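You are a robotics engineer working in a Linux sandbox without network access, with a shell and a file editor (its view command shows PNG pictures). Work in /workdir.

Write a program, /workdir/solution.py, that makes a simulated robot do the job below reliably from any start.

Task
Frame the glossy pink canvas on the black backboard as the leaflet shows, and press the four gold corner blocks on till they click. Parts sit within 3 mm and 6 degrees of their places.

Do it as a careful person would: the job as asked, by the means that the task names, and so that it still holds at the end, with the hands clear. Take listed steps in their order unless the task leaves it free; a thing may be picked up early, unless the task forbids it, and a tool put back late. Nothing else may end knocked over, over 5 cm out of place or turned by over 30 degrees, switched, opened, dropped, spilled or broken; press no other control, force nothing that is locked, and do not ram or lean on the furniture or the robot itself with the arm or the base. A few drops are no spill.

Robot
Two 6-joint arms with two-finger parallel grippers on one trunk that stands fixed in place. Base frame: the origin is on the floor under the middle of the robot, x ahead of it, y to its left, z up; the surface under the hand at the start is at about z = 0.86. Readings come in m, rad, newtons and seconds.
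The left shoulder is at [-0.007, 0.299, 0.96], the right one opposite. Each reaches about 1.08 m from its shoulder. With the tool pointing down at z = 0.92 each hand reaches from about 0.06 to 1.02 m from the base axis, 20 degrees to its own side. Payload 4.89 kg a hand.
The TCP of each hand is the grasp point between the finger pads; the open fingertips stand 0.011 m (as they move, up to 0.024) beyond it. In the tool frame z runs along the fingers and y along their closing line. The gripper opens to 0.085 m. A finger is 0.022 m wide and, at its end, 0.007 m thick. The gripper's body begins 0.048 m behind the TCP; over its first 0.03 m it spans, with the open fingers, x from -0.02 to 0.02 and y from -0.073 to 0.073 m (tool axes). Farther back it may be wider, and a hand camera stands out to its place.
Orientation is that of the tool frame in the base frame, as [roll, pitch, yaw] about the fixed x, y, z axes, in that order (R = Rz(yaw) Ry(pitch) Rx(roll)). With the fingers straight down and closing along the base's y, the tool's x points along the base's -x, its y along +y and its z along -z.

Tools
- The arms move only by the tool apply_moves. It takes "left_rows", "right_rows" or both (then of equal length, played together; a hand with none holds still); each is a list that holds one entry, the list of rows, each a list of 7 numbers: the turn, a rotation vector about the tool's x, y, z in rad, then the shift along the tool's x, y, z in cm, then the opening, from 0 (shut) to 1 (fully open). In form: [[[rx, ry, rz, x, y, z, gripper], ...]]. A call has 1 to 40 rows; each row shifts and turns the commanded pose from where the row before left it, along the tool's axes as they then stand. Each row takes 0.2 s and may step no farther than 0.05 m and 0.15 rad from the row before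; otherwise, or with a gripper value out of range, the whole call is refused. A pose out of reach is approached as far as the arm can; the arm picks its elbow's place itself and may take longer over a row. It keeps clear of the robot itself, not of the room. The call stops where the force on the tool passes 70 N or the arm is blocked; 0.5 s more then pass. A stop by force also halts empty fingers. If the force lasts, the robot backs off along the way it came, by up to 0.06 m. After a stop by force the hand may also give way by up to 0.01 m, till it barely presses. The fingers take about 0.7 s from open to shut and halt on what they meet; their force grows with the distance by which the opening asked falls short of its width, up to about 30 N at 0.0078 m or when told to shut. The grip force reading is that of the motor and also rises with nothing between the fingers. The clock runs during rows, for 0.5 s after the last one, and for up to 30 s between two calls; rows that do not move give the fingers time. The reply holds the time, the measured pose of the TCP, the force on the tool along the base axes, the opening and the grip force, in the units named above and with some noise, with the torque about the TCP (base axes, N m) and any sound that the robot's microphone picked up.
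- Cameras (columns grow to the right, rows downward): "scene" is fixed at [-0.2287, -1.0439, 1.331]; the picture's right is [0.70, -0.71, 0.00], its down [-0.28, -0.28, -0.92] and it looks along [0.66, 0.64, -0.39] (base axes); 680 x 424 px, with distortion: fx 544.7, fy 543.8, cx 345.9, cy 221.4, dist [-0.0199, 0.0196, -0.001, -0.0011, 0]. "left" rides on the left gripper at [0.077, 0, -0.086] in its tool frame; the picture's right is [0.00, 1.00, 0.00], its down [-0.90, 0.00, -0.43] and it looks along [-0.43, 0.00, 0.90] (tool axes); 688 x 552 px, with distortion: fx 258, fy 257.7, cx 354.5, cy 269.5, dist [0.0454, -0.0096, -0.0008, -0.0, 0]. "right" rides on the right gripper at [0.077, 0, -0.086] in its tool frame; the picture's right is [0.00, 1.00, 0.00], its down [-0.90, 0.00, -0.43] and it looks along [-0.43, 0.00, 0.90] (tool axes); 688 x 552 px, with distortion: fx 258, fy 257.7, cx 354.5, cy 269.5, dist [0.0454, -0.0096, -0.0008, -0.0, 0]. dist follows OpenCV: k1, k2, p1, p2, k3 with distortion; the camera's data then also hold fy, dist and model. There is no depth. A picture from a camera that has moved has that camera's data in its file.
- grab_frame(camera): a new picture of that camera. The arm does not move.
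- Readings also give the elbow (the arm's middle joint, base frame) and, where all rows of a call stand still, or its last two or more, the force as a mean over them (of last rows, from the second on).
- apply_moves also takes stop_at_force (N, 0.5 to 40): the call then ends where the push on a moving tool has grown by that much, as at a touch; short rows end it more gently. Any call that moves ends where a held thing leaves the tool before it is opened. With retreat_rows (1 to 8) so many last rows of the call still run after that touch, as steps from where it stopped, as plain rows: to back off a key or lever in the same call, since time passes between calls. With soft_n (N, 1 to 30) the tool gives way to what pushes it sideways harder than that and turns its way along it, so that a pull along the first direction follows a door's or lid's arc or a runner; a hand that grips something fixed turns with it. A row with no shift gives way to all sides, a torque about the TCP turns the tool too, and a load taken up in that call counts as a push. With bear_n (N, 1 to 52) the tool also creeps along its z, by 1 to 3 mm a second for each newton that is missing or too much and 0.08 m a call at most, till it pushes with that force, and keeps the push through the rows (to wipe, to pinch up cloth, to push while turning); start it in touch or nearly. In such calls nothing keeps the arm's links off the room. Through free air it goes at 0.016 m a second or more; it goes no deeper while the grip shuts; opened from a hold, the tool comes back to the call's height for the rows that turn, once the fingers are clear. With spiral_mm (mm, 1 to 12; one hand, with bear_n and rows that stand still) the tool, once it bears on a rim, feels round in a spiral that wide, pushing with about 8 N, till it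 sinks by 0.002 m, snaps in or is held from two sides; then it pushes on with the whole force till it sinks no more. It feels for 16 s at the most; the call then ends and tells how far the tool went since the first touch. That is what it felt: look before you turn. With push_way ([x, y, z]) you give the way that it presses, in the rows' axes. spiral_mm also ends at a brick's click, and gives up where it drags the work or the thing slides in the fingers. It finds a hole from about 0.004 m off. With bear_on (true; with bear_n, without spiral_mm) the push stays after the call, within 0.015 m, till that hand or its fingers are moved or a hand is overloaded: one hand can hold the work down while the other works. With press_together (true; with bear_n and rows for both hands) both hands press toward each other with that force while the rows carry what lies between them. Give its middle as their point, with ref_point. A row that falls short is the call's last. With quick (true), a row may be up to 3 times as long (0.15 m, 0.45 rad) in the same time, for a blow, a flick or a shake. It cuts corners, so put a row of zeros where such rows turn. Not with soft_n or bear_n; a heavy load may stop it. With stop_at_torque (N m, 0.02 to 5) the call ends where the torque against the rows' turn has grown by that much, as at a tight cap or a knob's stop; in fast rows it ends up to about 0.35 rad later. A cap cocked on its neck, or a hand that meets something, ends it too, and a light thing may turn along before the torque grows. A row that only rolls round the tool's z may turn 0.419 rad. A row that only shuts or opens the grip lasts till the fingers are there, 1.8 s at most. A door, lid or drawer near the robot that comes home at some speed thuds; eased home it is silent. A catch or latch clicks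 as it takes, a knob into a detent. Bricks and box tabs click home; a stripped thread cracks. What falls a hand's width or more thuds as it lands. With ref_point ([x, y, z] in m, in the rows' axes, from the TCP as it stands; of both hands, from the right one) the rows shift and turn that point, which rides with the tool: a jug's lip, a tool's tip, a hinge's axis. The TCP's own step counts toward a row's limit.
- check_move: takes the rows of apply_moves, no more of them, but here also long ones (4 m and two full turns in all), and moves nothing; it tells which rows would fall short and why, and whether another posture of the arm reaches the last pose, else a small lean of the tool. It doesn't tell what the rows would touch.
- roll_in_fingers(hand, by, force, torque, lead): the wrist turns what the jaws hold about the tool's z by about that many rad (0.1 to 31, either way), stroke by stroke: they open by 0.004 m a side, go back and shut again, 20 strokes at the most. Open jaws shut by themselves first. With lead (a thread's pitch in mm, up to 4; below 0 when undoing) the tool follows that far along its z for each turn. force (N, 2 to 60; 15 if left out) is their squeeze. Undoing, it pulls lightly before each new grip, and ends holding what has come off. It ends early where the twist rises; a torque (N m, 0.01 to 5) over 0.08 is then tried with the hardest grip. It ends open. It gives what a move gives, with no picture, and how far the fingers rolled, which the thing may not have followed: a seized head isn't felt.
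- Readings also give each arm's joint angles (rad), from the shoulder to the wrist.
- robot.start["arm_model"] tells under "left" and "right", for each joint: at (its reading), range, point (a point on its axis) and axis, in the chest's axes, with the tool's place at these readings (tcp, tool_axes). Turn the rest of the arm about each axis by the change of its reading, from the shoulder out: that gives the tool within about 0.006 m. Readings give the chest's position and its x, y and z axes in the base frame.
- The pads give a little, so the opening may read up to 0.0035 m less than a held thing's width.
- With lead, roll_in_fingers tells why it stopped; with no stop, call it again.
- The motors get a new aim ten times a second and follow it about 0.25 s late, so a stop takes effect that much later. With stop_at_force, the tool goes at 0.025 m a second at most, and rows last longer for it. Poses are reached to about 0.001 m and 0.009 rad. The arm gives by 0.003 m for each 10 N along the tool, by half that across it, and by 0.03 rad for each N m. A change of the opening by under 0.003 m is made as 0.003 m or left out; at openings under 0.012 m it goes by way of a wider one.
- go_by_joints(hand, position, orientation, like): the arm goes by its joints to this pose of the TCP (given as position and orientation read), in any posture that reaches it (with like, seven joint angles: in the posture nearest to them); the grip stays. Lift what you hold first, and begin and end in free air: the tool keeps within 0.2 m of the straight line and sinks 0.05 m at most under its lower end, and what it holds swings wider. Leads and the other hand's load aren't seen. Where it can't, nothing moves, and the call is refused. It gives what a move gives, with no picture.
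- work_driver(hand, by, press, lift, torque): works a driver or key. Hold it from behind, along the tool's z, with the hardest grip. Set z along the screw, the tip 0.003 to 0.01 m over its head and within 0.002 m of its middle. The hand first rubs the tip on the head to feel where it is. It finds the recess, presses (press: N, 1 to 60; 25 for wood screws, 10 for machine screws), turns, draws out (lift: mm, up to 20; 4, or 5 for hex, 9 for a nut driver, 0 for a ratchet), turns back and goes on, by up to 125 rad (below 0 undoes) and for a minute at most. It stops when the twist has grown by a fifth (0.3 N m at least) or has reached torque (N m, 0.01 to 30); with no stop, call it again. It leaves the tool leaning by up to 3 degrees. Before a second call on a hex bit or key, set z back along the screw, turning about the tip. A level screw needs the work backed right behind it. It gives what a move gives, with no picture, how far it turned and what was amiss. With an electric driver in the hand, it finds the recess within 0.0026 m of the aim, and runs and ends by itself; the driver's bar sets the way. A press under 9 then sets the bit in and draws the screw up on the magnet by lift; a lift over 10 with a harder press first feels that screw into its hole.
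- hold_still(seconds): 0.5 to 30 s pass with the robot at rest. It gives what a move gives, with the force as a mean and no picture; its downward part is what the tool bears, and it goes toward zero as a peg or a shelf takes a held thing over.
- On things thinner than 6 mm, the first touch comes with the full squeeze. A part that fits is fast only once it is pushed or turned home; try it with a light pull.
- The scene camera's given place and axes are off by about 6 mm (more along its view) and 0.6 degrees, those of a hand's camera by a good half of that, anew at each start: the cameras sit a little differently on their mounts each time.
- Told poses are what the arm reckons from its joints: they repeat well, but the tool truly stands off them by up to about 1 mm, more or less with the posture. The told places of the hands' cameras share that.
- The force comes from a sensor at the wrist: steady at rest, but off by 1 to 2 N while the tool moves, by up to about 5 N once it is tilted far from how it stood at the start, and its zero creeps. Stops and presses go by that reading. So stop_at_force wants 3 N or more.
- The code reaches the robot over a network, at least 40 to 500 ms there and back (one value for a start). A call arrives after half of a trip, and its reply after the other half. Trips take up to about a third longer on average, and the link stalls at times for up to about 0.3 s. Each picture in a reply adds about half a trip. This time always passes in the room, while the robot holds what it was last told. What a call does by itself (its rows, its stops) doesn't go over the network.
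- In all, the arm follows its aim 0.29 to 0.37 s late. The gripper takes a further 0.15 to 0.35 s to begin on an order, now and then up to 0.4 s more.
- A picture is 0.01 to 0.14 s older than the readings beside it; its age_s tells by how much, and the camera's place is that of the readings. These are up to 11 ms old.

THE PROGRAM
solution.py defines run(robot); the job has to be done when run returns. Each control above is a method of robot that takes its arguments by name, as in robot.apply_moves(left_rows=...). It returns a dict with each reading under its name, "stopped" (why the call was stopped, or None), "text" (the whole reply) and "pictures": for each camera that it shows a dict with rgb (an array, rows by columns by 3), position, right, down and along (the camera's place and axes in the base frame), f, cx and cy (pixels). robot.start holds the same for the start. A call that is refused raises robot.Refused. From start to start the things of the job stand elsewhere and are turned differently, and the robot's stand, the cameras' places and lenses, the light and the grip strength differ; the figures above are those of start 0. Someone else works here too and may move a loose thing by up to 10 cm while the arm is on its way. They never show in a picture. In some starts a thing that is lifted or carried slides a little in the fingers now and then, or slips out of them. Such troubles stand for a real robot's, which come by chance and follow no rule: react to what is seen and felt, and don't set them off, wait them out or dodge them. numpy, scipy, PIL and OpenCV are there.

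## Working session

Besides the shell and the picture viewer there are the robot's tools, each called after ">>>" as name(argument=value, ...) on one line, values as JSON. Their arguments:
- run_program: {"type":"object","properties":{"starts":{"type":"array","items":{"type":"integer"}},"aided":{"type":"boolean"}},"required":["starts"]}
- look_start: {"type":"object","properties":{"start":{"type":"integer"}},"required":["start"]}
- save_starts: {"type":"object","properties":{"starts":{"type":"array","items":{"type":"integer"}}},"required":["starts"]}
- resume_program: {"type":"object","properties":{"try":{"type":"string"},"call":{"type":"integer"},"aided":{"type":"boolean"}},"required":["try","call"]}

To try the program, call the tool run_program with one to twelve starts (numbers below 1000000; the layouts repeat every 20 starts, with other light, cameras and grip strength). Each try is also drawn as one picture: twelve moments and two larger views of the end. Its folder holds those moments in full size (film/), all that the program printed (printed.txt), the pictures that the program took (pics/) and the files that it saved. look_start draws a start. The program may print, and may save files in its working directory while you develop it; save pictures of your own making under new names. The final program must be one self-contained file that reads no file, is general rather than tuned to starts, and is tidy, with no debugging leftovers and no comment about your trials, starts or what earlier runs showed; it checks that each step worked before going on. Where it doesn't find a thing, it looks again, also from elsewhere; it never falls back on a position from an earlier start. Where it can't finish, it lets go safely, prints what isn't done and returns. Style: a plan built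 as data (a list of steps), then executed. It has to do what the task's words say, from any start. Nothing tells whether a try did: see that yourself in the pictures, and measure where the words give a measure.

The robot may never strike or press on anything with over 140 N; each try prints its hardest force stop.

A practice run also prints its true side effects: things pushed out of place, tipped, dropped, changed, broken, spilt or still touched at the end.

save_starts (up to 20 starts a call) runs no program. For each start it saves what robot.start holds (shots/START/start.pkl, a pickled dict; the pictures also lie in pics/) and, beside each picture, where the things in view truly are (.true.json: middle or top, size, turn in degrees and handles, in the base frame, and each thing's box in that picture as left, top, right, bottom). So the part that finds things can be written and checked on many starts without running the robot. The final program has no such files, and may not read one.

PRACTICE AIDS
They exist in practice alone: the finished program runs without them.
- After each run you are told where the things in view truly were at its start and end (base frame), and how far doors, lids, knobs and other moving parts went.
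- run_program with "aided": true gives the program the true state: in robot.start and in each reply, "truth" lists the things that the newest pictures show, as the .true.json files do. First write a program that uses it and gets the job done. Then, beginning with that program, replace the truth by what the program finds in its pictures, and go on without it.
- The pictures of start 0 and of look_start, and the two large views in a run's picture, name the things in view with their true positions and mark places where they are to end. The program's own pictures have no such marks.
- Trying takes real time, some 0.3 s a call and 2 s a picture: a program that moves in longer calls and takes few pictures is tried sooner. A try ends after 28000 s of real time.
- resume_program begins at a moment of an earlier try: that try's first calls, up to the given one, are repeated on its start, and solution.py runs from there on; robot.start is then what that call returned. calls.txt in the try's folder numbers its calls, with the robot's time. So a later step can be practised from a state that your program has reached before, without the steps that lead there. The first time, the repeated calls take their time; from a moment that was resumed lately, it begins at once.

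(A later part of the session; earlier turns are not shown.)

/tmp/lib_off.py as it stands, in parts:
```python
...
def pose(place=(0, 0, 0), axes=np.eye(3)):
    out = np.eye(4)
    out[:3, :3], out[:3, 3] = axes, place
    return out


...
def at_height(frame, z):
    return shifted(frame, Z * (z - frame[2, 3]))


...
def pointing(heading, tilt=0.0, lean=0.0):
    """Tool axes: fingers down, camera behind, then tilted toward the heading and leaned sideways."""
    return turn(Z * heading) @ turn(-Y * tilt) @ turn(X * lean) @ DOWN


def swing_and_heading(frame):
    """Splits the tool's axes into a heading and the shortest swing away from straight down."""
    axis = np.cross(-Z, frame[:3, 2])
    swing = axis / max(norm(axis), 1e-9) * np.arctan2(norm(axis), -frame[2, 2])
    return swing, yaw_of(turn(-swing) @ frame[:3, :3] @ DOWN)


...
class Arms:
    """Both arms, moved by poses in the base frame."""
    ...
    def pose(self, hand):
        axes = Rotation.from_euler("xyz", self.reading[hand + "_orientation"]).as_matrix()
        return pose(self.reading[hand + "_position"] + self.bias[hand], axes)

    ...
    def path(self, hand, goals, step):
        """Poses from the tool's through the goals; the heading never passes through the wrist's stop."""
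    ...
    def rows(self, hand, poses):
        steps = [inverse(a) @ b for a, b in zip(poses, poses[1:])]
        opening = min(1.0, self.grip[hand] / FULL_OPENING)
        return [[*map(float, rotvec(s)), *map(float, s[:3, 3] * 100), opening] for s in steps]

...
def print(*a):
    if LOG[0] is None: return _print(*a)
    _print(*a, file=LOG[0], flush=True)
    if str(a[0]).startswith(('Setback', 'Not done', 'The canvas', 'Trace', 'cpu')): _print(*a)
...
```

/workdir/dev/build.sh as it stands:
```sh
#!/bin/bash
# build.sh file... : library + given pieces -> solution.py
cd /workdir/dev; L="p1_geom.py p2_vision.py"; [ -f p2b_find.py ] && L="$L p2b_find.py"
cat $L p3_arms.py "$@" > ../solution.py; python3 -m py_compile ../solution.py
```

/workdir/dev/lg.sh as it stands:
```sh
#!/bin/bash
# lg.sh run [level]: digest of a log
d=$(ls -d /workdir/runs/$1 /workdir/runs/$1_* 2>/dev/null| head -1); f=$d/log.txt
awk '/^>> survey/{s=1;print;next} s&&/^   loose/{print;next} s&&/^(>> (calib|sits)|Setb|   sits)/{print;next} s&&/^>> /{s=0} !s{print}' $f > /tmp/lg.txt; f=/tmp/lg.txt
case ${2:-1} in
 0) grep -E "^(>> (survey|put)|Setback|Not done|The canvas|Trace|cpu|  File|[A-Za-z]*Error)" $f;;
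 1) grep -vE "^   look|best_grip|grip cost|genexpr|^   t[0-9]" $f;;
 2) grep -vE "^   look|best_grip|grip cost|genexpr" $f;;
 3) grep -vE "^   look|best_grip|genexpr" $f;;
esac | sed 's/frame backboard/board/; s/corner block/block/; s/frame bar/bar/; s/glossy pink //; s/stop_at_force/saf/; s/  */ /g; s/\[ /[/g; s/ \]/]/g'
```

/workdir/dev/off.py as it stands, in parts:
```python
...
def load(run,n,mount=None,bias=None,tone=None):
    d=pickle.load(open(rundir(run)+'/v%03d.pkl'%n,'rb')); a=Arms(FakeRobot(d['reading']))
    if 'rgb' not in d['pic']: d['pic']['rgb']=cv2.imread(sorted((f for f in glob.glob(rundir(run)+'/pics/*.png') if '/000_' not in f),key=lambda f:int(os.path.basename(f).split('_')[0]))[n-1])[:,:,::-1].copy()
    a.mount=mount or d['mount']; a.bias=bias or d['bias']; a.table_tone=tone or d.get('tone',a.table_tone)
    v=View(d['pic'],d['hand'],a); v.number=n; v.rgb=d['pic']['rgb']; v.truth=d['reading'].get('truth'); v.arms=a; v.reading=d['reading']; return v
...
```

```bash
cd /workdir/dev; ./lg.sh 022_start29 2 | awk '/>> set_part \[-91. 91./{c++} c>=1' | grep -v "loose \(hol\|pain\)" | grep -vE "^>> (lay_canvas|set_part|press)" | head -70 | cut -c1-220
```

```text
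>> tow [725.1 11.5 869.8] rpy[1.7 83.9 141.4] left t547 call 337
 t551 c339 l [670.1 51. 983.5] e[0.3 0.2 -0.6] F[0.6, -0.1, 1.1] op 0.0
 L located block [103] 0.70 n101 [726.2 13. 869.5] rpy[-27.9 82.6 113.4] moved 1.9 3.9 err [0.1 0.7 -0.2] T -41.0 84
 t552 c341 l [683.1 43.8 942.6] e[-0.5 0.1 -0.] F[0.3, -0.2, 1.4] op 0.0
 t556 c342 l [692.3 39. 916.8] e[-4.6 3. 16.5] F[0.8, -0.2, 1.5] op 0.0 saf stopped in row 13
 t558 c343 l [692.8 38.5 916.8] e[0.5 -0.5 0.] F[-0.6, 0.4, 8.4] op 0.0 bear_n
 t562 c344 l [644. 67. 904.2] e[3.2 -1.5 -12.6] F[1.0, -0.5, 1.0] op 0.0 bear_n saf
 t564 c345 l [629.7 76.1 950.9] e[0.5 0.3 -0.3] F[0.7, -0.5, 0.6] op 0.0
>> pick [676.3 42.3 870.4] rpy[-27.9 82.6 113.4] [-91. 91. 8.5] rpy[0. 0. 0.] t564 call 345
 t566 c347 l [665. 41.3 983.4] e[-0.7 -0.8 -0.3] F[0.3, 0.9, -0.1] op 35.9
 L located block [104] 0.57 n110 [693.6 36.9 887.4] rpy[-86.3 78.9 60.3] moved 24.9 10.7 err [-0.2 3.5 -4.3] T 143.0 165
 t568 c350 l [670.8 38.3 949.1] e[0.6 0.2 0.7] F[0.5, 0.8, 0.6] op 35.9
 L located block [104, 105] 0.41 n225 [694.2 36.9 885.9] rpy[-78.7 77.4 69.2] moved 1.6 2.6 err [0. 2.9 -4.9] T 143.0 165
Setback while trying to set the near left block: the block is not where it was.
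>> free_hands t568 call 351
 t570 c352 l [665.2 29.9 997.9] e[-0.7 -0.2 -0.3] F[0.3, 0.9, -0.1] op 35.9
 t575 c354 l [360. 420.1 1180.1] e[-0. 0.1 0.1] F[0.7, 0.2, -0.2] op 35.9
>> survey t575 call 354
 loose block [676.8 45.4 918.1] rpy[-164.7 0.7 53.8] err [0.5 0.6 -1.4] T 143.0 165
>> pick [676.8 45.4 918.1] rpy[-164.7 0.7 53.8] [-91. 91. 8.5] rpy[0. 0. 0.] t601 call 382
 t634 c385 l [662.6 58.4 1020.1] e[-0.2 1.3 0.7] F[0.2, 0.4, 0.3] op 35.9
 L located block [124] 0.82 n125 [677.4 44.7 916.3] rpy[-163.7 -0.3 54.3] moved 2.1 1.5 err [1. 0.5 -3.1] T 143.0 165
 t636 c389 l [668.6 50.3 969.8] e[0. -0.4 -0.1] F[0.5, 0.3, 0.7] op 35.9
 L located block [124, 125] 0.75 n249 [677.2 45.1 917.3] rpy[-163.7 -0.5 55.] moved 0.8 0.7 err [0.8 0.9 -2.1] T 143.0 165
 t638 c391 l [669.7 49.9 959.7] e[0.3 -0.6 -0.3] F[0.6, 0.1, 0.5] op 35.9
 t641 c392 l [671.9 49.3 930.3] e[-0.4 0.7 0.1] F[0.3, 0.1, 0.4] op 35.9 saf
 t642 c393 l [671.9 49.3 930.3] e[0. 0. 0.] F[0.1, 0.2, 0.6] op 20.0
 t644 c394 l [671.8 47.8 941.8] e[-0.5 -0.8 -0.4] F[0.2, 0.3, -0.5] op 20.0
 t646 c395 l [669.9 50.1 972.1] e[1.1 0.5 0.5] F[0.3, 0.4, -0.3] op 20.0
 L regard block [126] 0.76 n97 [674.2 47.3 961.] rpy[-164.5 -0.5 54.] moved 2.0 0.7 err [0.2 0.9 0.5] T 144.0 165
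>> hand_over left t646 call 396
>> meeting left t646 call 396
 meeting [448.3 318.9 991.8] rpy[-157.9 -44.9 -90.] [-0. -0. -1.] [-0.002 0. 0.031] 0.3s
 t654 c398 l [451.1 326.3 998.5] e[-1.2 -0.9 -1.4] F[2.8, -1.0, 2.3] op 20.0
 L regard block [127] 0.68 n110 [446. 319.6 989.8] rpy[-158. -45.1 -90.2] moved 2.0 0.5 err [0.7 0.8 0.2] T 16.0 131
 t660 c402 r [456.9 213.2 1054.8] e[-0.3 0. -1.] F[-2.1, 0.0, -0.9] op 35.1
 t662 c403 r [456.6 259. 1010.4] e[-0.8 -0.1 0.7] F[-1.9, -0.1, -0.9] op 35.1
 L regard block [129, 128] 0.73 n199 [446. 319.2 989.4] rpy[-158.5 -45.5 -90.] moved 0.4 0.1 err [0.5 0.3 -0.1] T 16.0 131
 L hand_over block [128] 0.83 n88 [446.1 319.4 988.7] rpy[-158.2 -46. -90.3] moved 0.7 0.6 err [0.6 0.3 -0.7] T 16.0 131
 t666 c406 r [457.9 283.3 983.1] e[0.5 -0.1 -1.3] F[-2.3, 0.3, -0.7] op 35.1 saf
 t668 c407 r [457.7 283.4 983.1] e[-0.2 0.1 0.] F[-3.4, 0.1, -0.6] op 20.0
 t669 c408 l [451.4 326.3 998.3] e[0. 0. 0.] F[2.9, -0.8, 2.1] op 42.4
 t670 c409 l [451. 376.5 1047.5] e[-0.3 0.3 0.1] F[2.9, -1.1, 1.6] op 42.4
Setback while trying to set the near left block: the left hand does not reach its place.
>> free_hands t670 call 424
 t674 c425 l [450.8 411.5 1083.2] e[-0.1 -0.6 0.6] F[2.7, -1.1, 2.0] op 42.4
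Setback while trying to clear the hands: the left hand does not reach its place.
>> free_hands t674 call 437
 t676 c438 l [450. 447.4 1117.9] e[-0.7 0.3 -0.4] F[2.9, -1.2, 1.6] op 42.4
Setback while trying to clear the hands: the left hand does not reach its place.
>> free_hands t676 call 447
Setback while trying to clear the hands: the left hand does not reach its place.
>> free_hands t676 call 456
Setback while trying to clear the hands: the left hand does not reach its place.
>> free_hands t676 call 465
Setback while trying to clear the hands: the left hand does not reach its place.
>> free_hands t676 call 474
Setback while trying to clear the hands: the left hand does not reach its place.
>> free_hands t676 call 483
Setback while trying to clear the hands: the left hand does not reach its place.
>> free_hands t676 call 492
Setback while trying to clear the hands: the left hand does not reach its place.
>> free_hands t676 call 501
Setback while trying to take the hands away: the left hand does not reach its place.
Not done: clear the hands; find the parts; lay the canvas on the riser; set the left bar; set the far bar; set the near bar; set the right bar; set the near right block; press the near right block; set the far right bloc
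cpu 102 calls 510 looks 129
```

```bash
cd /workdir/dev; for s in 21 33 29; do echo == $s; grep "F <genexpr> None" ../runs/022_start$s/log.txt | awk '{print $NF}' | uniq -c | tr '\n' ' '; ./lg.sh 022_start$s 2 | grep -A9 ">> tow" | grep -E "tow|located|bear_n saf|Setb" | cut -c1-170; done
```

```text
== 21
      6 22       6 7 >> tow [506.6 378.4 871.1] rpy[-9.2 85.2 -167.1] left t531 call 316
 L located block [103] 0.75 n80 [507.4 379.7 869.1] rpy[-22.6 82.9 179.7] moved 2.5 2.6 err [0.3 -0.1 -0.6] T 22.0 84
 t553 c327 l [467. 383.3 911.] e[23.1 -38.6 -0.1] F[-0.1, -0.4, 1.0] op 0.0 bear_n saf stopped in row 7 
== 33
      6 2       6 1 >> tow [418.4 210.1 870.8] rpy[23.9 83.3 105.7] left t331 call 186
 L located block [66] 0.83 n71 [418.9 211.4 869.7] rpy[17.7 82.7 101.1] moved 1.8 1.8 err [-0.7 1.5 0.1] T -97.0 84
 t354 c195 l [423.7 307.2 898.2] e[-0.2 -7. -19.4] F[-0.5, 0.0, 0.4] op 0.0 bear_n saf
>> tow [321.2 -100.7 871.6] rpy[-24.7 84.9 -18.2] right t537 call 292
 L located block [101] 0.88 n73 [320.7 -98.7 868.8] rpy[27.5 84.2 33.7] moved 3.4 4.8 err [-0.1 0.3 -1.6] T -174.0 84
 t560 c302 r [357.5 -121.7 911.7] e[1. 35.8 0.2] F[0.6, -0.3, 0.1] op 0.0 bear_n saf stopped in row 9 
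>> tow [582.2 126. 870.] rpy[-8.6 83.5 -95.1] left t727 call 402
 L located block [128] 0.75 n71 [582.9 127.6 872.6] rpy[-28. 85.4 -116.6] moved 3.2 3.4 err [-0.3 0.2 1.7] T 92.0 84
 t750 c411 l [569. 64.3 917.5] e[19.4 31.1 0.3] F[0.9, 2.0, -0.2] op 0.0 bear_n saf stopped in row 9 
== 29
      6 9       6 8 >> tow [459.5 401.9 871.6] rpy[-18.3 85.4 -123.1] left t279 call 178
 L located block [65] 0.73 n80 [460.2 403.5 873.9] rpy[-42.3 87.9 -147.3] moved 2.9 2.9 err [-0.2 1. 1.6] T 75.0 84
 t300 c187 l [437.8 390.7 905.6] e[20.2 -36.6 -4.1] F[0.5, -0.6, 1.3] op 0.0 bear_n saf stopped in row 8 
>> tow [649.2 -30.2 870.] rpy[-8.4 82.5 -123.4] right t452 call 282
 L located block [90] 0.81 n73 [649.8 -28.9 874.4] rpy[-15.1 86.9 -130.4] moved 4.6 4.4 err [-0.4 0.4 2.9] T 65.0 84
 t470 c289 r [612.7 -101.2 916.2] e[11. 17.3 0.2] F[-0.5, -0.7, 0.0] op 0.0 bear_n saf stopped in row 13
>> tow [725.1 11.5 869.8] rpy[1.7 83.9 141.4] left t547 call 337
 L located block [103] 0.70 n101 [726.2 13. 869.5] rpy[-27.9 82.6 113.4] moved 1.9 3.9 err [0.1 0.7 -0.2] T -41.0 84
 t562 c344 l [644. 67. 904.2] e[3.2 -1.5 -12.6] F[1.0, -0.5, 1.0] op 0.0 bear_n saf
```

```bash
cd /workdir/dev; cat > e13.py <<'E'


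def run(robot):
    arms = Arms(robot); h = 'left'
    print(robot.start['left_joint angles'], swing_and_heading(arms.pose(h)), [j['range'] for j in robot.start['arm_model']['left']['joints']] if 'arm_model' in robot.start and 'joints' in robot.start['arm_model']['left'] else '')
    goal = pose((0.36, 0.42, 1.18), pointing(0)); up = at_height(arms.pose(h), 1.18)
    for goals in ([up, goal], [up, pose(goal[:3, 3], up[:3, :3]), goal], [up, pose(up[:3, 3], goal[:3, :3]), goal], [up]):
        poses = arms.path(h, goals, 0.03); rows = arms.rows(h, poses[:-1:len(poses) // 30 + 1] + poses[-1:])
        print(len(rows), robot.check_move(left_rows=[rows])['text'][:600])
E
./build.sh e13.py; python3 - <<'E'
import pickle,glob
for k in (124,126,127,129):
    r=pickle.load(open('/workdir/runs/022_start29/v%03d.pkl'%k,'rb'))['reading']; print(k,r['left_joint angles'],r['left_orientation'])
s=pickle.load(open(glob.glob('/workdir/shots/*/start.pkl')[0],'rb'))['arm_model']['left']; print(s)
E
```

```text
124 [0.332, 0.436, 0.0, 1.388, 1.943, 1.525, -0.293] [-3.133, 0.127, 2.513]
126 [0.349, 0.499, 0.0, 1.417, 2.03, 1.55, -0.279] [3.131, 0.115, 2.511]
127 [-0.543, -0.166, 0.0, 2.171, 1.531, 0.915, 2.433] [2.353, -0.005, 0.002]
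129 [-0.543, -0.161, 0.0, 2.168, 1.524, 0.915, 2.433] [2.347, 0.0, 0.0]
{'at': [0.62971, 0.04084, 0.0, 1.36677, 1.40691, 1.57027, 0.63006], 'range': [[-2.96706, 2.96706], [-1.65806, 1.95477], [0.0, 0.0], [0.03491, 2.86234], [-1.15192, 4.76475], [-2.96706, 2.96706], [-3.05433, 3.05433]], 'point': [[0.06, 0.42, 0.0], [-0.0213, 0.3085, 0.0], [-0.0213, 0.3085, 0.0], [0.0699, 0.4041, 0.4246], [0.3825, 0.1763, 0.4883], [0.3077, 0.0737, 0.4883], [0.3885, 0.0148, 0.3883]], 'axis': [[0.0, 0.0, -1.0], [0.5889, 0.8082, 0.0], [0.0, 0.0, 0.0], [0.5889, 0.8082, 0.0], [-0.5889, -0.8082, 0.0], [0.8082, -0.5889, -0.0007], [0.0009, 0.0, 1.0]], 'slides': [False, False, False, False, False, False, False], 'tcp': [0.3883, 0.0148, 0.2462], 'tool_axes': [[-1.0, -0.0003, 0.0009], [-0.0003, 1.0, 0.0], [-0.0009, 0.0, -1.0]]}
```

>>> resume_program(try="022_start29", call=409)

```text
start 29: the program ran to its end; ended at 671 s after 4 calls; force stops 0; side effects: frame corner is still touched; picture: runs/023_start29/film.png
truly, at the start (base frame, m): frame backboard middle [0.45, -0.04, 0.876], turned -95.0 degrees; glossy pink canvas middle [0.446, 0.18, 0.899], turned -93.0 degrees; frame bar middle [0.481, -0.198, 0.883], turned 6.0 degrees; frame bar middle [0.44, -0.254, 0.883], turned 1.0 degrees; frame bar middle [0.449, -0.297, 0.883], turned -1.0 degrees; frame bar middle [0.425, -0.34, 0.883], turned 1.0 degrees; corner block middle [0.704, 0.03, 0.873], turned -41.0 degrees; corner block middle [0.632, 0.164, 0.879], turned -176.0 degrees; corner block middle [0.453, 0.375, 0.873], turned 75.0 degrees; corner block middle [0.638, -0.055, 0.873], turned 65.0 degrees; brush case lid middle [0.736, -0.397, 0.898], turned to -0.0 degrees (shut 0.0, open 105.0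); stir stick middle [0.648, 0.277, 0.937], turned -35.0 degrees; alcohol spray bottle trigger middle [0.67, 0.441, 1.04], turned to -0.0 degrees (shut 0.0, open 20.0); stir stick middle [0.654, 0.326, 0.937], turned -157.0 degrees; brush case middle [0.742, -0.396, 0.874], turned 109.0 degrees; stir stick middle [0.693, 0.297, 0.937], turned 82.0 degrees
truly, at the end (base frame, m): frame backboard middle [0.45, -0.04, 0.876], turned -95.0 degrees; glossy pink canvas middle [0.45, -0.04, 0.892], turned -95.0 degrees; frame bar middle [0.541, -0.048, 0.892], turned 85.0 degrees; frame bar middle [0.457, 0.051, 0.892], turned -5.0 degrees; frame bar middle [0.36, -0.032, 0.892], turned 86.0 degrees; frame bar middle [0.443, -0.131, 0.892], turned -5.0 degrees; corner block middle [0.457, 0.3, 0.971], turned 16.0 degrees; corner block middle [0.533, -0.138, 0.898], turned 175.0 degrees; corner block middle [0.352, -0.124, 0.898], turned 85.0 degrees; corner block middle [0.548, 0.043, 0.898], turned 175.0 degrees; painting block middle [0.446, 0.18, 0.875], turned -93.0 degrees; corner block holder middle [0.567, 0.19, 0.87], turned -90.0 degrees; stir stick middle [0.648, 0.277, 0.937], turned -35.0 degrees; stir stick middle [0.654, 0.326, 0.937], turned -157.0 degrees; stick pot middle [0.665, 0.3, 0.895], turned 90.0 degrees; alcohol spray bottle trigger middle [0.67, 0.441, 1.04], turned to -0.0 degrees (shut 0.0, open 20.0)
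truly, parts that move: brush case lid turns from 0 (shut) to 105 (open) degrees: -0 at the start, -0 to -0 on the way, -0 at the end; alcohol spray bottle trigger turns from 0 (shut) to 20 (open) degrees: -0 at the start, -0 to -0 on the way, -0 at the end
[-0.653, -0.173, 0.0, 2.026, 1.304, 0.967, 2.316] (array([-0.79259107, -0.00158518,  0.        ]), np.float64(-3.1395926535897933)) 
16 left hand would fall short: row 6, 7, 8, 9, 10, 11, 12, 13, 14, 15, 16 (row 6: joint 6 at its end (1 is at the shoulder); short by 0.003 m and 0.157 rad; another posture of the arm reaches the last pose)
18 left hand would fall short: row 9, 10, 11, 12, 13, 14, 15, 16, 17, 18 (row 9: joint 6 at its end (1 is at the shoulder); short by 0.001 m and 0.209 rad; another posture of the arm reaches the last pose)
18 left hand would fall short: row 6, 7, 8, 9, 10, 11, 12, 13, 14, 15, 16, 17, 18 (row 6: joint 6 at its end (1 is at the shoulder); short by 0.001 m and 0.209 rad; another posture of the arm reaches the last pose)
5 every row is in reach
```

```bash
cd /workdir/dev; ls; wc -l p*.py; cat build.sh
```

```text
build.sh
e1.py
e10.py
e11.py
e12.py
e13.py
e2.py
e3.py
e4.py
e5.py
e6.py
e7.py
e8.py
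e9.py
edit2.py
edit3.py
hooks.py
hooks2.py
hooks3.py
hooks4.py
lg.sh
m1.pkl
m1.py
m2.py
m3.py
m4.py
m5.py
m6.py
m7.py
m8.py
m9.py
meas.py
mont.py
off.py
old_p2_v3.py
old_p2_v4.py
old_p4_v1.py
old_p4_v2.py
old_p4_v3.py
old_p4_v4.py
old_p4_v5.py
p1_geom.py
p2_vision.py
p2b_find.py
p3_arms.py
p4_job.py
t1.py
t10.py
t11.py
t2.py
t3.py
t4.py
t5.py
t6.py
t7.py
t8.py
t9.py
tidy1.py
v5
xbase.py
  205 p1_geom.py
  219 p2_vision.py
  151 p2b_find.py
  116 p3_arms.py
  928 p4_job.py
 1619 total
#!/bin/bash
# build.sh file... : library + given pieces -> solution.py
cd /workdir/dev; L="p1_geom.py p2_vision.py"; [ -f p2b_find.py ] && L="$L p2b_find.py"
cat $L p3_arms.py "$@" > ../solution.py; python3 -m py_compile ../solution.py
```

```bash
cd /workdir/dev; cat p3_arms.py
```

```text
# ---------------------------------------------------------------- arms

ARM_BASE, WRIST_OFFSET, WRIST_LINK, WRIST_TO_TCP = np.array([0.06, 0.42, 0.96]), 0.133, 0.1, 0.242


class Arms:
    """Both arms, moved by poses in the base frame."""

    def __init__(self, robot):
        self.robot, self.reading, self.snapped = robot, robot.start, False
        self.mount = {hand: np.zeros(6) for hand in HANDS}
        self.bias = {hand: np.zeros(3) for hand in HANDS}
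        self.table_tone = {hand: np.zeros(3, np.float32) for hand in HANDS}
        self.grip = {hand: self.opening(hand) for hand in HANDS}

    def pose(self, hand):
        axes = Rotation.from_euler("xyz", self.reading[hand + "_orientation"]).as_matrix()
        return pose(self.reading[hand + "_position"] + self.bias[hand], axes)

    def opening(self, hand):
        return float(np.clip(self.reading[hand + "_opening"], 0, FULL_OPENING))

    def force(self, hand):
        return np.array(self.reading.get(hand + "_mean force", self.reading[hand + "_wrist_force"]))

    def look(self, hand):
        reply = self.robot.grab_frame(camera=hand)
        self.reading = {**self.reading, **reply}
        return View(reply["pictures"][hand], hand, self)

    def path(self, hand, goals, step):
        """Poses from the tool's through the goals; the heading never passes through the wrist's stop."""
        poses = [self.pose(hand)]
        for goal in goals:
            here = poses[-1]
            (swing, heading), (last_swing, last_heading) = swing_and_heading(here), swing_and_heading(goal)
            angle = np.hypot(norm(last_swing - swing), last_heading - heading)
            count = int(max(gap(here, goal) / step, angle / 0.12)) + 1
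            for t in np.arange(1, count + 1) / count:
                axes = turn(swing + t * (last_swing - swing)) @ pointing(heading + t * (last_heading - heading))
                poses.append(pose(here[:3, 3] + t * (goal[:3, 3] - here[:3, 3]), axes))
        return poses

    def rows(self, hand, poses):
        steps = [inverse(a) @ b for a, b in zip(poses, poses[1:])]
        opening = min(1.0, self.grip[hand] / FULL_OPENING)
        return [[*map(float, rotvec(s)), *map(float, s[:3, 3] * 100), opening] for s in steps]

    def reaches(self, hand, goals):
        """Whether the arm can follow the path through the goals."""
        poses = self.path(hand, goals, 0.03)
        rows = self.rows(hand, poses[:-1:len(poses) // 30 + 1] + poses[-1:])
        try:
            return "fall short" not in self.robot.check_move(**{hand + "_rows": [rows]})["text"]
        except self.robot.Refused:
            return False

    def play(self, paths, rest=0, **options):
        """Runs the paths together; gives the reason of a stop. Only a move that feels its way may stop."""
        count = max(map(len, paths.values())) + rest
        rows = {hand: self.rows(hand, poses + poses[-1:] * (count - len(poses))) for hand, poses in paths.items()}
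        for first in range(0, count - 1, 40):
            try:
                self.reading = self.robot.apply_moves(
                    **{hand + "_rows": [rows[hand][first:first + 40]] for hand in rows}, **options)
            except self.robot.Refused as refusal:
                raise Setback(f"a move was refused ({refusal})") from refusal
            self.snapped |= bool(re.search("heard.*(snap|click)", self.reading["text"]))
            if self.reading["stopped"] and not options:
                raise Setback(self.reading["stopped"])
            if self.reading["stopped"]:
                return self.reading["stopped"]
        return None

    def move(self, hand, *goals, step=0.04, **options):
        return self.play({hand: self.path(hand, goals, step)}, **options)

    def move_both(self, goals, step=0.04, **options):
        return self.play({hand: self.path(hand, [goal], step) for hand, goal in goals.items()}, **options)

    def feel(self, hand, goal, force=5):
        """Goes slowly toward the goal till it is there or touches; gives the way that is left."""
        self.move(hand, goal, step=0.003, stop_at_force=force)
        return gap(self.pose(hand), goal)

    def bear(self, hand, force, **options):
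        self.play({hand: [self.pose(hand)]}, rest=10, bear_n=force, **options)

    def back_off(self, hand, distance):
        self.move(hand, self.pose(hand) @ pose(-Z * distance), step=0.015)

    def set_grip(self, hand, opening):
        self.grip[hand] = opening
        self.play({hand: [self.pose(hand)]}, rest=1)
        return self.opening(hand)


def eye_on(target, distance, heading, tilt=0.0, above=0.2):
    """The tool's pose at which its camera sees the target at that distance, a little above the picture's middle."""
    axes = pointing(heading, tilt)
    sight = np.array([-np.sin(0.443 - above), 0, np.cos(0.443 - above)])
    return pose(target - axes @ (CAMERA + sight * distance), axes)


def strain(hand, tool):
    """How near a pose of the tool comes to the other arm and to the ends of stretch, fold and roll; 0 well within."""
    wrist = carry(tool, -Z * WRIST_TO_TCP) - ARM_BASE * (1, SIDE[hand], 1)
    radius = norm(wrist[:2])
    bearing = np.arctan2(wrist[1], wrist[0]) + SIDE[hand] * np.arcsin(WRIST_OFFSET / max(radius, WRIST_OFFSET))
    across = turn(Z * bearing) @ Y
    span = norm(wrist + across * SIDE[hand] * WRIST_OFFSET - unit(np.cross(tool[:3, 2], across)) * WRIST_LINK)
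    roll = abs(swing_and_heading(tool)[1] - bearing)
    ranges = (span, 0.77, 0.815), (radius, 0.3, 0.23), (roll, 2.6, 3.0), (SIDE[hand] * tool[1, 3], -0.25, -0.33)
    return 100 * sum(max(0, (value - easy) / (end - easy)) ** 2 for value, easy, end in ranges)
```

```bash
cd /workdir/dev; sed -n 1,420p p4_job.py
```

```text
# ---------------------------------------------------------------- parts, holds and seats

@dataclass(frozen=True, eq=False)
class Hold:
    """A way to grip a part, in its frame.

    side is where the camera stands, way the fingers' direction, tips their place and width their gap;
    sets tells whether a part held so can be set in its seat.
    """
    side: np.ndarray
    way: np.ndarray
    tips: np.ndarray
    width: float
    sets: bool
    reluctance: float = 0.0

    @property
    def tool(self):
        axes = np.array([self.side, np.cross(self.way, self.side), self.way]).T
        return pose(self.tips - self.way * tip_reach(self.width), axes)


class Rest(NamedTuple):
    """A way to rest on the table: the pose, the height at which the outline shows best, the turn that repeats it."""
    pose: np.ndarray
    level: float
    period: float

    def raised(self, *heights):
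        return [Rest(shifted(self.pose, Z * height), self.level + height, self.period) for height in heights]


@dataclass(frozen=True, eq=False)
class Kind:
    """A kind of part: its look, its rests, how far from these it may lean, and its holds."""
    name: str
    shape: Shape
    tint: Callable
    count: int
    rests: list
    leaning: tuple = None
    holds: list = ()


@dataclass(eq=False)
class Part:
    kind: Kind
    pose: np.ndarray

    @property
    def pivot(self):
        """A level frame at the part's middle, with x along its length."""
        points = self.kind.shape.points
        along = self.pose[:3, np.ptp(points, axis=0).argmax()]
        return flat(*carry(self.pose, points.mean(0)), np.arctan2(along[1], along[0]))

    @property
    def leans(self):
        return self.kind is BLOCKS or np.abs(self.pose[2, :3]).max() < 0.9997

    def located(self, views, others, enough):
        """The part as the pictures show it near this pose, and the share of its edges that they bear out."""
        kind, doubt = self.kind, LEANING_DOUBT if self.leans else RESTING_DOUBT
        frame, share, _ = locate(views, [(kind.shape, ITSELF)], self.pose, self.pivot, doubt, others,
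                                 kind.leaning, kind.tint, enough)
        return Part(kind, shifted(frame, Z * max(0, TABLE - carry(frame, kind.shape.skin)[:, 2].min()))), share


@dataclass(frozen=True, eq=False)
class Seat:
    """A part's place on the board: its pose, the turns that repeat it, the height of its pegs, the free side."""
    kind: Kind
    pose: np.ndarray
    turns: int
    peg: float
    outward: np.ndarray


class Grip(NamedTuple):
    """A hand's pose for a hold on a resting part, with the room between the part and the open fingers."""
    cost: float
    hand: str
    tool: np.ndarray
    hold: Hold
    spare: float


BAR_OVERTURNED = pose(Z * BAR_HEIGHT, turn(X * np.pi))
BAR_UPRIGHT = Rest(ITSELF, BAR_HEIGHT, np.pi)
BAR_LYING = Rest(pose((0, BAR_HEIGHT / 2, BAR_WIDTH / 2), turn(X * QUARTER)), BAR_WIDTH, np.pi)
BAR_HOLDS = [*(Hold(side, -Z, side * x + Z * (BAR_HEIGHT - 0.0125), BAR_WIDTH, True, (x / 0.015) ** 2 + 2 * (x > 0))
               for side in (X, -X) for x in (-0.005, -0.017, 0.01, -0.03, 0.03)),
             *(Hold(side, way, side * x + tips, width, False, abs(abs(x) - 0.03) * 200)
               for side in (X, -X) for x in (-0.03, 0.03, -0.05, 0.05)
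               for way, tips, width in ((Y, Z * BAR_HEIGHT / 2 + Y * 0.002, BAR_HEIGHT),
                                        (-Y, Z * BAR_HEIGHT / 2 - Y * 0.002, BAR_HEIGHT), (Z, Z * 0.013, BAR_WIDTH)))]

BLOCK_LYING = Rest(pose(Z * 0.013, turn(Y * np.radians(84))) @ pose(-Z * 0.028), 0.021, 2 * np.pi)
BLOCK_UPRIGHT = Rest(ITSELF, BLOCK_HEIGHT, QUARTER)
BLOCK_ON_CAP = Rest(pose(Z * BLOCK_HEIGHT, turn(X * np.pi)), BLOCK_HEIGHT, QUARTER)
BLOCK_HOLDS = [*(Hold(side, way, Z * z + way * depth, SHAFT, False, abs(z - 0.021) * 100 + 4 * (depth < 0))
                 for side in (Z, -Z) for way in (X, Y, -X, -Y) for z in (0.011, 0.016, 0.021, 0.026, 0.031)
                 for depth in (0.002, -0.002)),
               *(Hold(side, way, Z * z, width, sets) for side in (X, Y, -X, -Y)
                 for way, z, width, sets in ((-Z, SHAFT_LENGTH, CAP, True), (Z, 0.012, SHAFT, False)))]

CANVASES = Kind("canvas", CANVAS, pink, 1, Rest(ITSELF, CANVAS_HEIGHT, QUARTER).raised(STAND_HEIGHT, 0, 0.015),
                (0.015, 0.015, 0.012, 0.3, 0.3, 0.15))
BARS = Kind("bar", BAR, brown, 4, BAR_UPRIGHT.raised(0, 0.02, 0.041) + BAR_LYING.raised(0, 0.02, 0.041, 0.055),
            (0.02, 0.028, 0.018, QUARTER, 0.3, 0.08), BAR_HOLDS)
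BLOCKS = Kind("corner block", BLOCK, gold, 4,
              BLOCK_LYING.raised(0, 0.02, 0.041, 0.055) + BLOCK_UPRIGHT.raised(0, 0.02, 0.041)
              + BLOCK_ON_CAP.raised(0, 0.041), (0.01, 0.008, 0.012, 0.8, 0.4, 0.3), BLOCK_HOLDS)
HOLDERS = Kind("holder", HOLDER, pale, 1, [Rest(ITSELF, 0.008, np.pi)])
STANDS = Kind("painting block", STAND, pale, 1, [Rest(ITSELF, STAND_HEIGHT, QUARTER)])

RISER = Seat(CANVASES, pose(Z * LEDGE), 4, RISER_TOP - LEDGE, np.zeros(3))
SIDES = {name: Seat(BARS, flat(PIN_RING * x, PIN_RING * y, BOARD_TOP, x * QUARTER), 2, DOWEL_TOP - BOARD_TOP,
                    X * x + Y * y)
         for name, x, y in (("left", 0, 1), ("far", 1, 0), ("near", -1, 0), ("right", 0, -1))}
CORNERS = {name: Seat(BLOCKS, flat(PIN_RING * x, PIN_RING * y, BOARD_TOP, 0), 4, PIN_TOP - BOARD_TOP, X * x + Y * y)
           for name, x, y in (("near right", -1, -1), ("far right", 1, -1), ("far left", 1, 1), ("near left", -1, 1))}

CRUISE = TABLE + 0.072  # the least height at which anything is carried across the table
TAKING_SPARE = 0.016  # how much wider than a part the fingers open to take it over
EMPTY = 0.012  # shut fingers that stand closer than this hold nothing
GIVE = 0.0003  # how far the arm yields for each newton
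EASY_GRIP = 22  # the cost of a grip above which a lying part counts as hemmed in
CRADLE_OPENING, CRADLE_SLANT, CRADLE_DEPTHS = 0.045, 0.22, (0.005, 0.001, -0.004)

# Doubts about a pose, and how far it may have slid, along and about its own axes.
RESTING_DOUBT = (0.004, 0.004, 0.0007, 0.005, 0.005, 0.04)
LEANING_DOUBT = (0.004, 0.004, 0.002, 0.16, 0.06, 0.06)
CALIBRATING_DOUBT = (0.005, 0.005, 0.003, 0.002, 0.002, 0.03)
IN_HAND_DOUBT, IN_HAND_SLIDE = (0.003, 0.0015, 0.002, 0.008, 0.03, 0.008), (0.03, 0, 0.01, 0, 0.5, 0)
BOARD_DOUBT, BOARD_SLIDE = (0.005, 0.005, 0.002, 0.008, 0.008, 0.03), (0.03, 0.03, 0, 0, 0, 0.12)

# The shares of its edges that make a thing seen, and the merits that make a find plain or likely.
SEEN, BOARD_SEEN = 0.45, 0.65
PLAIN, LIKELY = 1.35, 1.0


def squared_to(frame, yaw=0.0):
    """The frame of a square thing, turned by quarter turns as near to that yaw as it gets."""
    return frame @ flat(0, 0, 0, wrapped(yaw_of(frame) - yaw, QUARTER) - (yaw_of(frame) - yaw))


def levelled(frame):
    return flat(*frame[:3, 3], yaw_of(frame))


def within(miss, distance, angle):
    """Whether a pose is off by less than that sideways and turned by less than that."""
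    return norm(miss[:2, 3]) < distance and norm(rotvec(miss)) < angle


def nearest_views(views, frame, count):
    seeing = [view for view in views if view.in_sight(frame[None, :3, 3])[0]] or views
    return sorted(seeing, key=lambda view: gap(view.camera(), frame))[:count]


def intrusion(points, things):
    """How much the points touch or enter the things; 0 with room all round."""
    total = 0.0
    for shape, frame in things:
        local = carry(inverse(frame), points)
        close = ((local > shape.boxes[:, 0].min(0) - 0.004) & (local < shape.boxes[:, 1].max(0) + 0.004)).all(1)
        total += (ramp(shape.distance(local[close]), 0.004, -0.001) ** 2).sum()
    return total


@lru_cache(maxsize=None)
def sweep(width, spare):
    """Points that a hand passes as it comes in with that much to spare and closes to the width."""
    wide, closed = hand_points(width + spare), hand_points(width)
    return np.concatenate([wide, wide[::3] - Z * 0.04, closed[closed[:, 2] > 0]])


def grips(part):
    """The tool's poses that grip a resting part from above, each with its hold and a reluctance to use it."""
    for hold in part.kind.holds:
        square = part.pose[:3, :3] @ hold.tool[:3, :3]
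        if square[2, 2] >= -0.6:
            continue
        leans = [lean for lean in (0, -0.15, 0.15, -0.3, 0.3) if abs(lean) * hold.width < 0.008]
        for tilt, lean in [(0, 0)] if hold.width == CAP else itertools.product((0, -0.2, 0.2, -0.4, 0.4), leans):
            axes = square @ turn(-Y * tilt) @ turn(X * lean)
            tips = carry(part.pose, hold.tips) - square[:, 2] * 0.011 * abs(tilt) * hold.sets
            over_cap = tilt * hold.side[2] > 0
            slant = (tilt / 0.2) ** 2 * (1 + over_cap) + (lean / 0.12) ** 2 * (1 + hold.sets) + 10 * (1 + axes[2, 2])
            reluctance = hold.reluctance + slant + (swing_and_heading(axes)[1] / 2) ** 2 + 10 * (not hold.sets)
            yield pose(tips - axes[:, 2] * tip_reach(hold.width), axes), hold, reluctance


def cradle(canvas, squeeze, depths):
    """The tools' poses with the fingers' edges slanting at two sides of the canvas, that far past its lower edges."""
    half, tools = (CANVAS_SIDE - squeeze) / 2, {}
    for hand, depth in depths.items():
        touch = pose((0, SIDE[hand] * half, max(-depth, 0)), pointing(-SIDE[hand] * QUARTER, CRADLE_SLANT))
        tools[hand] = canvas @ touch @ pose((0.011, 0, max(depth, 0) - tip_reach(CRADLE_OPENING)))
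    return tools


# ---------------------------------------------------------------- the job

SURVEY = [{"left": pose((x, y, z), pointing(0, -0.08)), "right": pose((x, y - 0.6, z), pointing(0, -0.08))}
          for x, z, order in ((0.47, 1.25, 1), (0.61, 1.23, -1), (0.75, 1.18, 1)) for y in (0.09, 0.3, 0.51)[::order]]
SURVEY_SHIFTS = ((0, 0, 0), (-0.06, 0.05, 0), (-0.03, -0.06, 0))
PARKED = {hand: pose((0.36, side * 0.42, 1.18), pointing(0)) for hand, side in SIDE.items()}


class Job:
    def __init__(self, robot):
        self.arms = Arms(robot)
        self.area, self.board, self.clutter, self.calibrated = None, None, None, False
        self.filled, self.unsure, self.presses, self.clicked = [], None, [], set()
        self.loose, self.held, self.misgrips, self.missightings = [], {}, [], []
        self.survey_shifts = itertools.cycle(SURVEY_SHIFTS)

    # ------------------------------------------------------------ knowing the table

    def assembly(self):
        """The board and the parts on it, with their poses in its frame."""
        return [(BOARD, ITSELF)] + [(seat.kind.shape, seat.pose) for seat in self.filled]

    def lying_about(self, apart=None):
        carried = [part for part, _ in self.held.values()]
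        return [(part.kind.shape, part.pose) for part in self.loose if part is not apart and part not in carried]

    def things(self, apart=None):
        """Shapes and poses of all that is known to stand on the table."""
        framed = [(shape, self.board @ place) for shape, place in [*self.assembly(), (PEGS, ITSELF)]]
        return framed + self.lying_about(apart)

    def near(self, frame, apart=None):
        return [(shape, place) for shape, place in self.things(apart)
                if shape.distance(carry(inverse(place), frame[None, :3, 3])) < 0.12]

    def of_kind(self, kind):
        return [part for part in self.loose if part.kind is kind]

    def survey(self):
        """Looks the table over, from other places each time, and finds the board, the loose parts and the clutter."""
        views, shift = [], next(self.survey_shifts)
        for station in SURVEY:
            self.arms.move_both({hand: shifted(tool, shift) for hand, tool in station.items()})
            views += [self.arms.look(hand) for hand in HANDS]
        self.arms.move_both(PARKED)
        if not self.calibrated:
            for hand in HANDS:
                learn_table_tone([view for view in views if view.hand == hand])
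        self.area, self.loose = tabletop(views), []
        self.find_board(views)
        close_views = [] if self.calibrated else self.calibrate()
        if self.unsure:
            views += self.look_at_board()
            self.review(self.unsure, views[2 * len(SURVEY):])
        for kind in (CANVASES, BARS, BLOCKS, HOLDERS):
            self.find(kind, views)
        raised = [part for part in self.of_kind(CANVASES) if part.pose[2, 3] > TABLE + STAND_HEIGHT - 0.004]
        if raised:
            self.loose.append(Part(STANDS, at_height(levelled(raised[0].pose), TABLE)))
        else:
            self.find(STANDS, views)
        self.clutter = Clutter(views + close_views, self.area, self.things())

    def find_board(self, views):
        """Finds the board by its own outline, or by that of the canvas on it."""
        area, yaw = self.area, 0 if self.board is None else yaw_of(self.board)
        spots = [(self.board, 0)] if self.filled else spot(views, area, BOARD, black, ITSELF, BOARD_TOP, QUARTER, 3)
        if self.filled or self.unsure:
            spots += spot(views, area, CANVAS, pink, RISER.pose, LEDGE + CANVAS_HEIGHT, QUARTER, 3)
        starts = [squared_to(at_height(frame, TABLE), yaw) for frame, _ in spots]
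        match = max((fit(nearest_views(views, frame, 5), self.assembly(), frame, RESTING_DOUBT) for frame in starts),
                    key=lambda match: match.share)
        if self.calibrated and match.share < SEEN:
            raise Setback("the backboard is not to be seen")
        self.board = at_height(levelled(match.pose), TABLE)

    def calibrate(self):
        """Learns from the bare board how each camera sits on its hand and how the two arms disagree."""
        arms, boards, all_views = self.arms, {}, []
        for hand, side in SIDE.items():
            views, above = [], pose((*self.board[:2, 3], 1.16), pointing(0))
            arms.move(hand, above)
            for heading, tilt, distance in ((side * 1.5, -0.15, 0.21), (0, 0.3, 0.24), (-side * 1.5, -0.15, 0.21)):
                arms.move(hand, eye_on(self.board[:3, 3] + Z * 0.02, distance, heading, tilt))
                views.append(arms.look(hand))
            arms.move(hand, above, PARKED[hand])
            boards[hand] = self.fit_mount(views, arms.mount[hand])
            all_views += views
        if gap(*boards.values()) > 0.006:
            raise Setback("the backboard has moved")
        middle = np.append(np.mean([board[:2, 3] for board in boards.values()], 0), TABLE)
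        for hand in HANDS:
            arms.bias[hand][:] = middle - boards[hand][:3, 3]
        self.board, self.calibrated = flat(*middle, np.mean([yaw_of(board) for board in boards.values()])), True
        return all_views

    def fit_mount(self, views, mount):
        """Fits a camera's mount, in place, together with the board's pose, which it gives."""
        trials = []
        for shift in (0 * X, X, -X, Y, -Y):
            mount[:] = 0
            match = fit(views, self.assembly(), shifted(self.board, shift * 0.008), CALIBRATING_DOUBT,
                        reaches=(14, 10, 7, 5, 3, 2, 2), mount=mount)
            trials.append((match, mount.copy()))
        match, mount[:] = max(trials, key=lambda trial: trial[0].share)
        if match.share < 0.75:
            mount[:] = 0
            raise Setback("the backboard is not where it was")
        return match.pose

    def has_room(self, part):
        """Whether a part could be there, as far as the known things go."""
        core = carry(part.pose, part.kind.shape.core)
        overlap = max(np.mean(shape.distance(carry(inverse(place), core)) < -0.0005) for shape, place in self.things())
        return overlap < 0.12 and part.pivot[0, 3] > self.area[0, 0] - 0.01

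    def find(self, kind, views):
        """Adds the loose parts of a kind: first those that rest plainly, then, if some are missing, leaning ones."""
        wanted, found = kind.count - sum(seat.kind is kind for seat in self.filled), []

        def judge(part, score, enough):
            nearest, others = nearest_views(views, part.pivot, 5), self.near(part.pose)
            part, share = part.located(nearest, others, enough)
            merit = share + (score + coverage(nearest, kind.shape, kind.tint, part.pose, others)) / 2
            return merit - 0.2 * sum(gap(part.pose, miss) < 0.01 for miss in self.missightings), part, score

        def complete(least):
            found.sort(key=lambda item: -item[0])
            for merit, part, score in found:
                if merit > least and len(self.of_kind(kind)) < wanted and self.has_room(part):
                    part = judge(part, score, 0.7)[1]
                    if kind is BARS and holes_on_top(views, part.pose, self.near(part.pose)):
                        part.pose = part.pose @ BAR_OVERTURNED
                    if self.has_room(part):
                        self.loose.append(part)
            return len(self.of_kind(kind)) == wanted

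        for rest in kind.rests:
            if complete(PLAIN):
                return
            spots = spot(views, self.area, kind.shape, kind.tint, *rest, 2 * kind.count + 2)
            guesses = [(Part(kind, frame), score) for frame, score in spots if score > 0.3]
            found += [judge(part, score, 0) for part, score in guesses if self.has_room(part)]
        if not complete(PLAIN):
            guesses = [(part, score) for _, part, score in found if self.has_room(part)]
            found += [judge(part, score, 0.7) for part, score in guesses[:8]]
            complete(LIKELY)

    def sight_board(self, views, hiding=(), least=BOARD_SEEN):
        """The board's pose as these pictures have it."""
        parts = [(shape, place) for shape, place in self.assembly() if shape is not CANVAS]
        others = [*hiding, *self.lying_about(), *([(CANVAS, self.board @ RISER.pose)] if self.filled else [])]
        match = fit(views, parts, self.board, BOARD_DOUBT, others, reaches=(12, 8, 6, 4, 3, 2, 2))
        if match.share < 0.8:
            match = locate(views, parts, match.pose, match.pose, BOARD_DOUBT, others, BOARD_SLIDE)
        if match.share < least:
            raise Setback("the backboard is not where it was")
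        self.board = at_height(levelled(match.pose), TABLE)
        return match.pose

    def look_at_board(self):
        """Close pictures of the board from three sides."""
        views = []
        for hand, headings in (("left", (-1.2,)), ("right", (0, 1.2))):
            self.park(OTHER[hand])
            for heading in headings:
                self.travel(hand, eye_on(self.board[:3, 3] + Z * 0.04, 0.24, heading, 0.25))
                views.append(self.arms.look(hand))
        return views

    def sits(self, seat, views):
        """Whether the pictures show a part in that seat."""
        shape, place = seat.kind.shape, self.board @ seat.pose
        others = [thing for thing in self.near(place) if thing[0] is not shape or gap(thing[1], place) > 0.02]
        match = locate(views, [(shape, ITSELF)], place, Part(seat.kind, place).pivot,
                       (0.002, 0.002, 0.003, 0.015, 0.015, 0.02), others)
        miss = inverse(self.sight_board(views, [(shape, match.pose)], SEEN) @ seat.pose) @ match.pose
        return match.share > SEEN and within(miss, 0.003, 0.08) and miss[2, 3] < 0.005

    def review(self, seat, views):
        """Counts a seat as filled if its part has clicked or the pictures show it there."""
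        if seat in self.clicked or self.sits(seat, views):
            self.filled.append(seat)
        self.unsure = None
        return seat in self.filled

    # ------------------------------------------------------------ moving among things

    def crowding(self, points, things):
        """How much the points crowd the table, the clutter and the given things; 0 with room all round."""
        margin = np.interp(points[:, 2], (TABLE + 0.04, TABLE + 0.12), (0.008, 0.03))
        total = (np.clip(1 - self.clutter.distance(points) / margin, 0, 1) ** 2).sum()
        return total + (ramp(points[:, 2], TABLE + 0.003, TABLE - 0.002) ** 2).sum() + intrusion(points, things)

    def bulk(self, hand):
        """Points on a hand and on what it holds, in the tool's frame."""
        points = hand_points(round(max(self.arms.opening(hand), self.arms.grip[hand]), 3))
        if hand in self.held:
            part, in_tool = self.held[hand]
            points = np.concatenate([points, carry(in_tool, part.kind.shape.skin)])
        return points[::3]

    def travel(self, hand, goal):
        """Goes up, over and down to the goal, on a route that is clear of everything and within the arm's reach."""
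        arms, here, points = self.arms, self.arms.pose(hand), self.bulk(hand)
        things = self.things() + [(gripper_shape(0.06), arms.pose(OTHER[hand]))]
        lowest, routes = min(here[2, 3], goal[2, 3]), []
        if norm(here[:2, 3] - goal[:2, 3]) > 0.04:
            lowest = max(lowest, CRUISE - min((points @ end[2, :3]).min() for end in (here, goal)))
        usual = max(lowest, here[2, 3], goal[2, 3])
        heights = [*np.arange(usual, lowest - 0.001, -0.04), *np.arange(usual + 0.02, 1.21, 0.02)]
        points = np.concatenate([points, points[points[:, 2] > 0] + Z * 0.008])
        for height in sorted(heights, key=lambda height: abs(height - usual)):
            detour = 20 * abs(height - usual)
            up, over = (at_height(end, max(height, end[2, 3])) for end in (here, goal))
```

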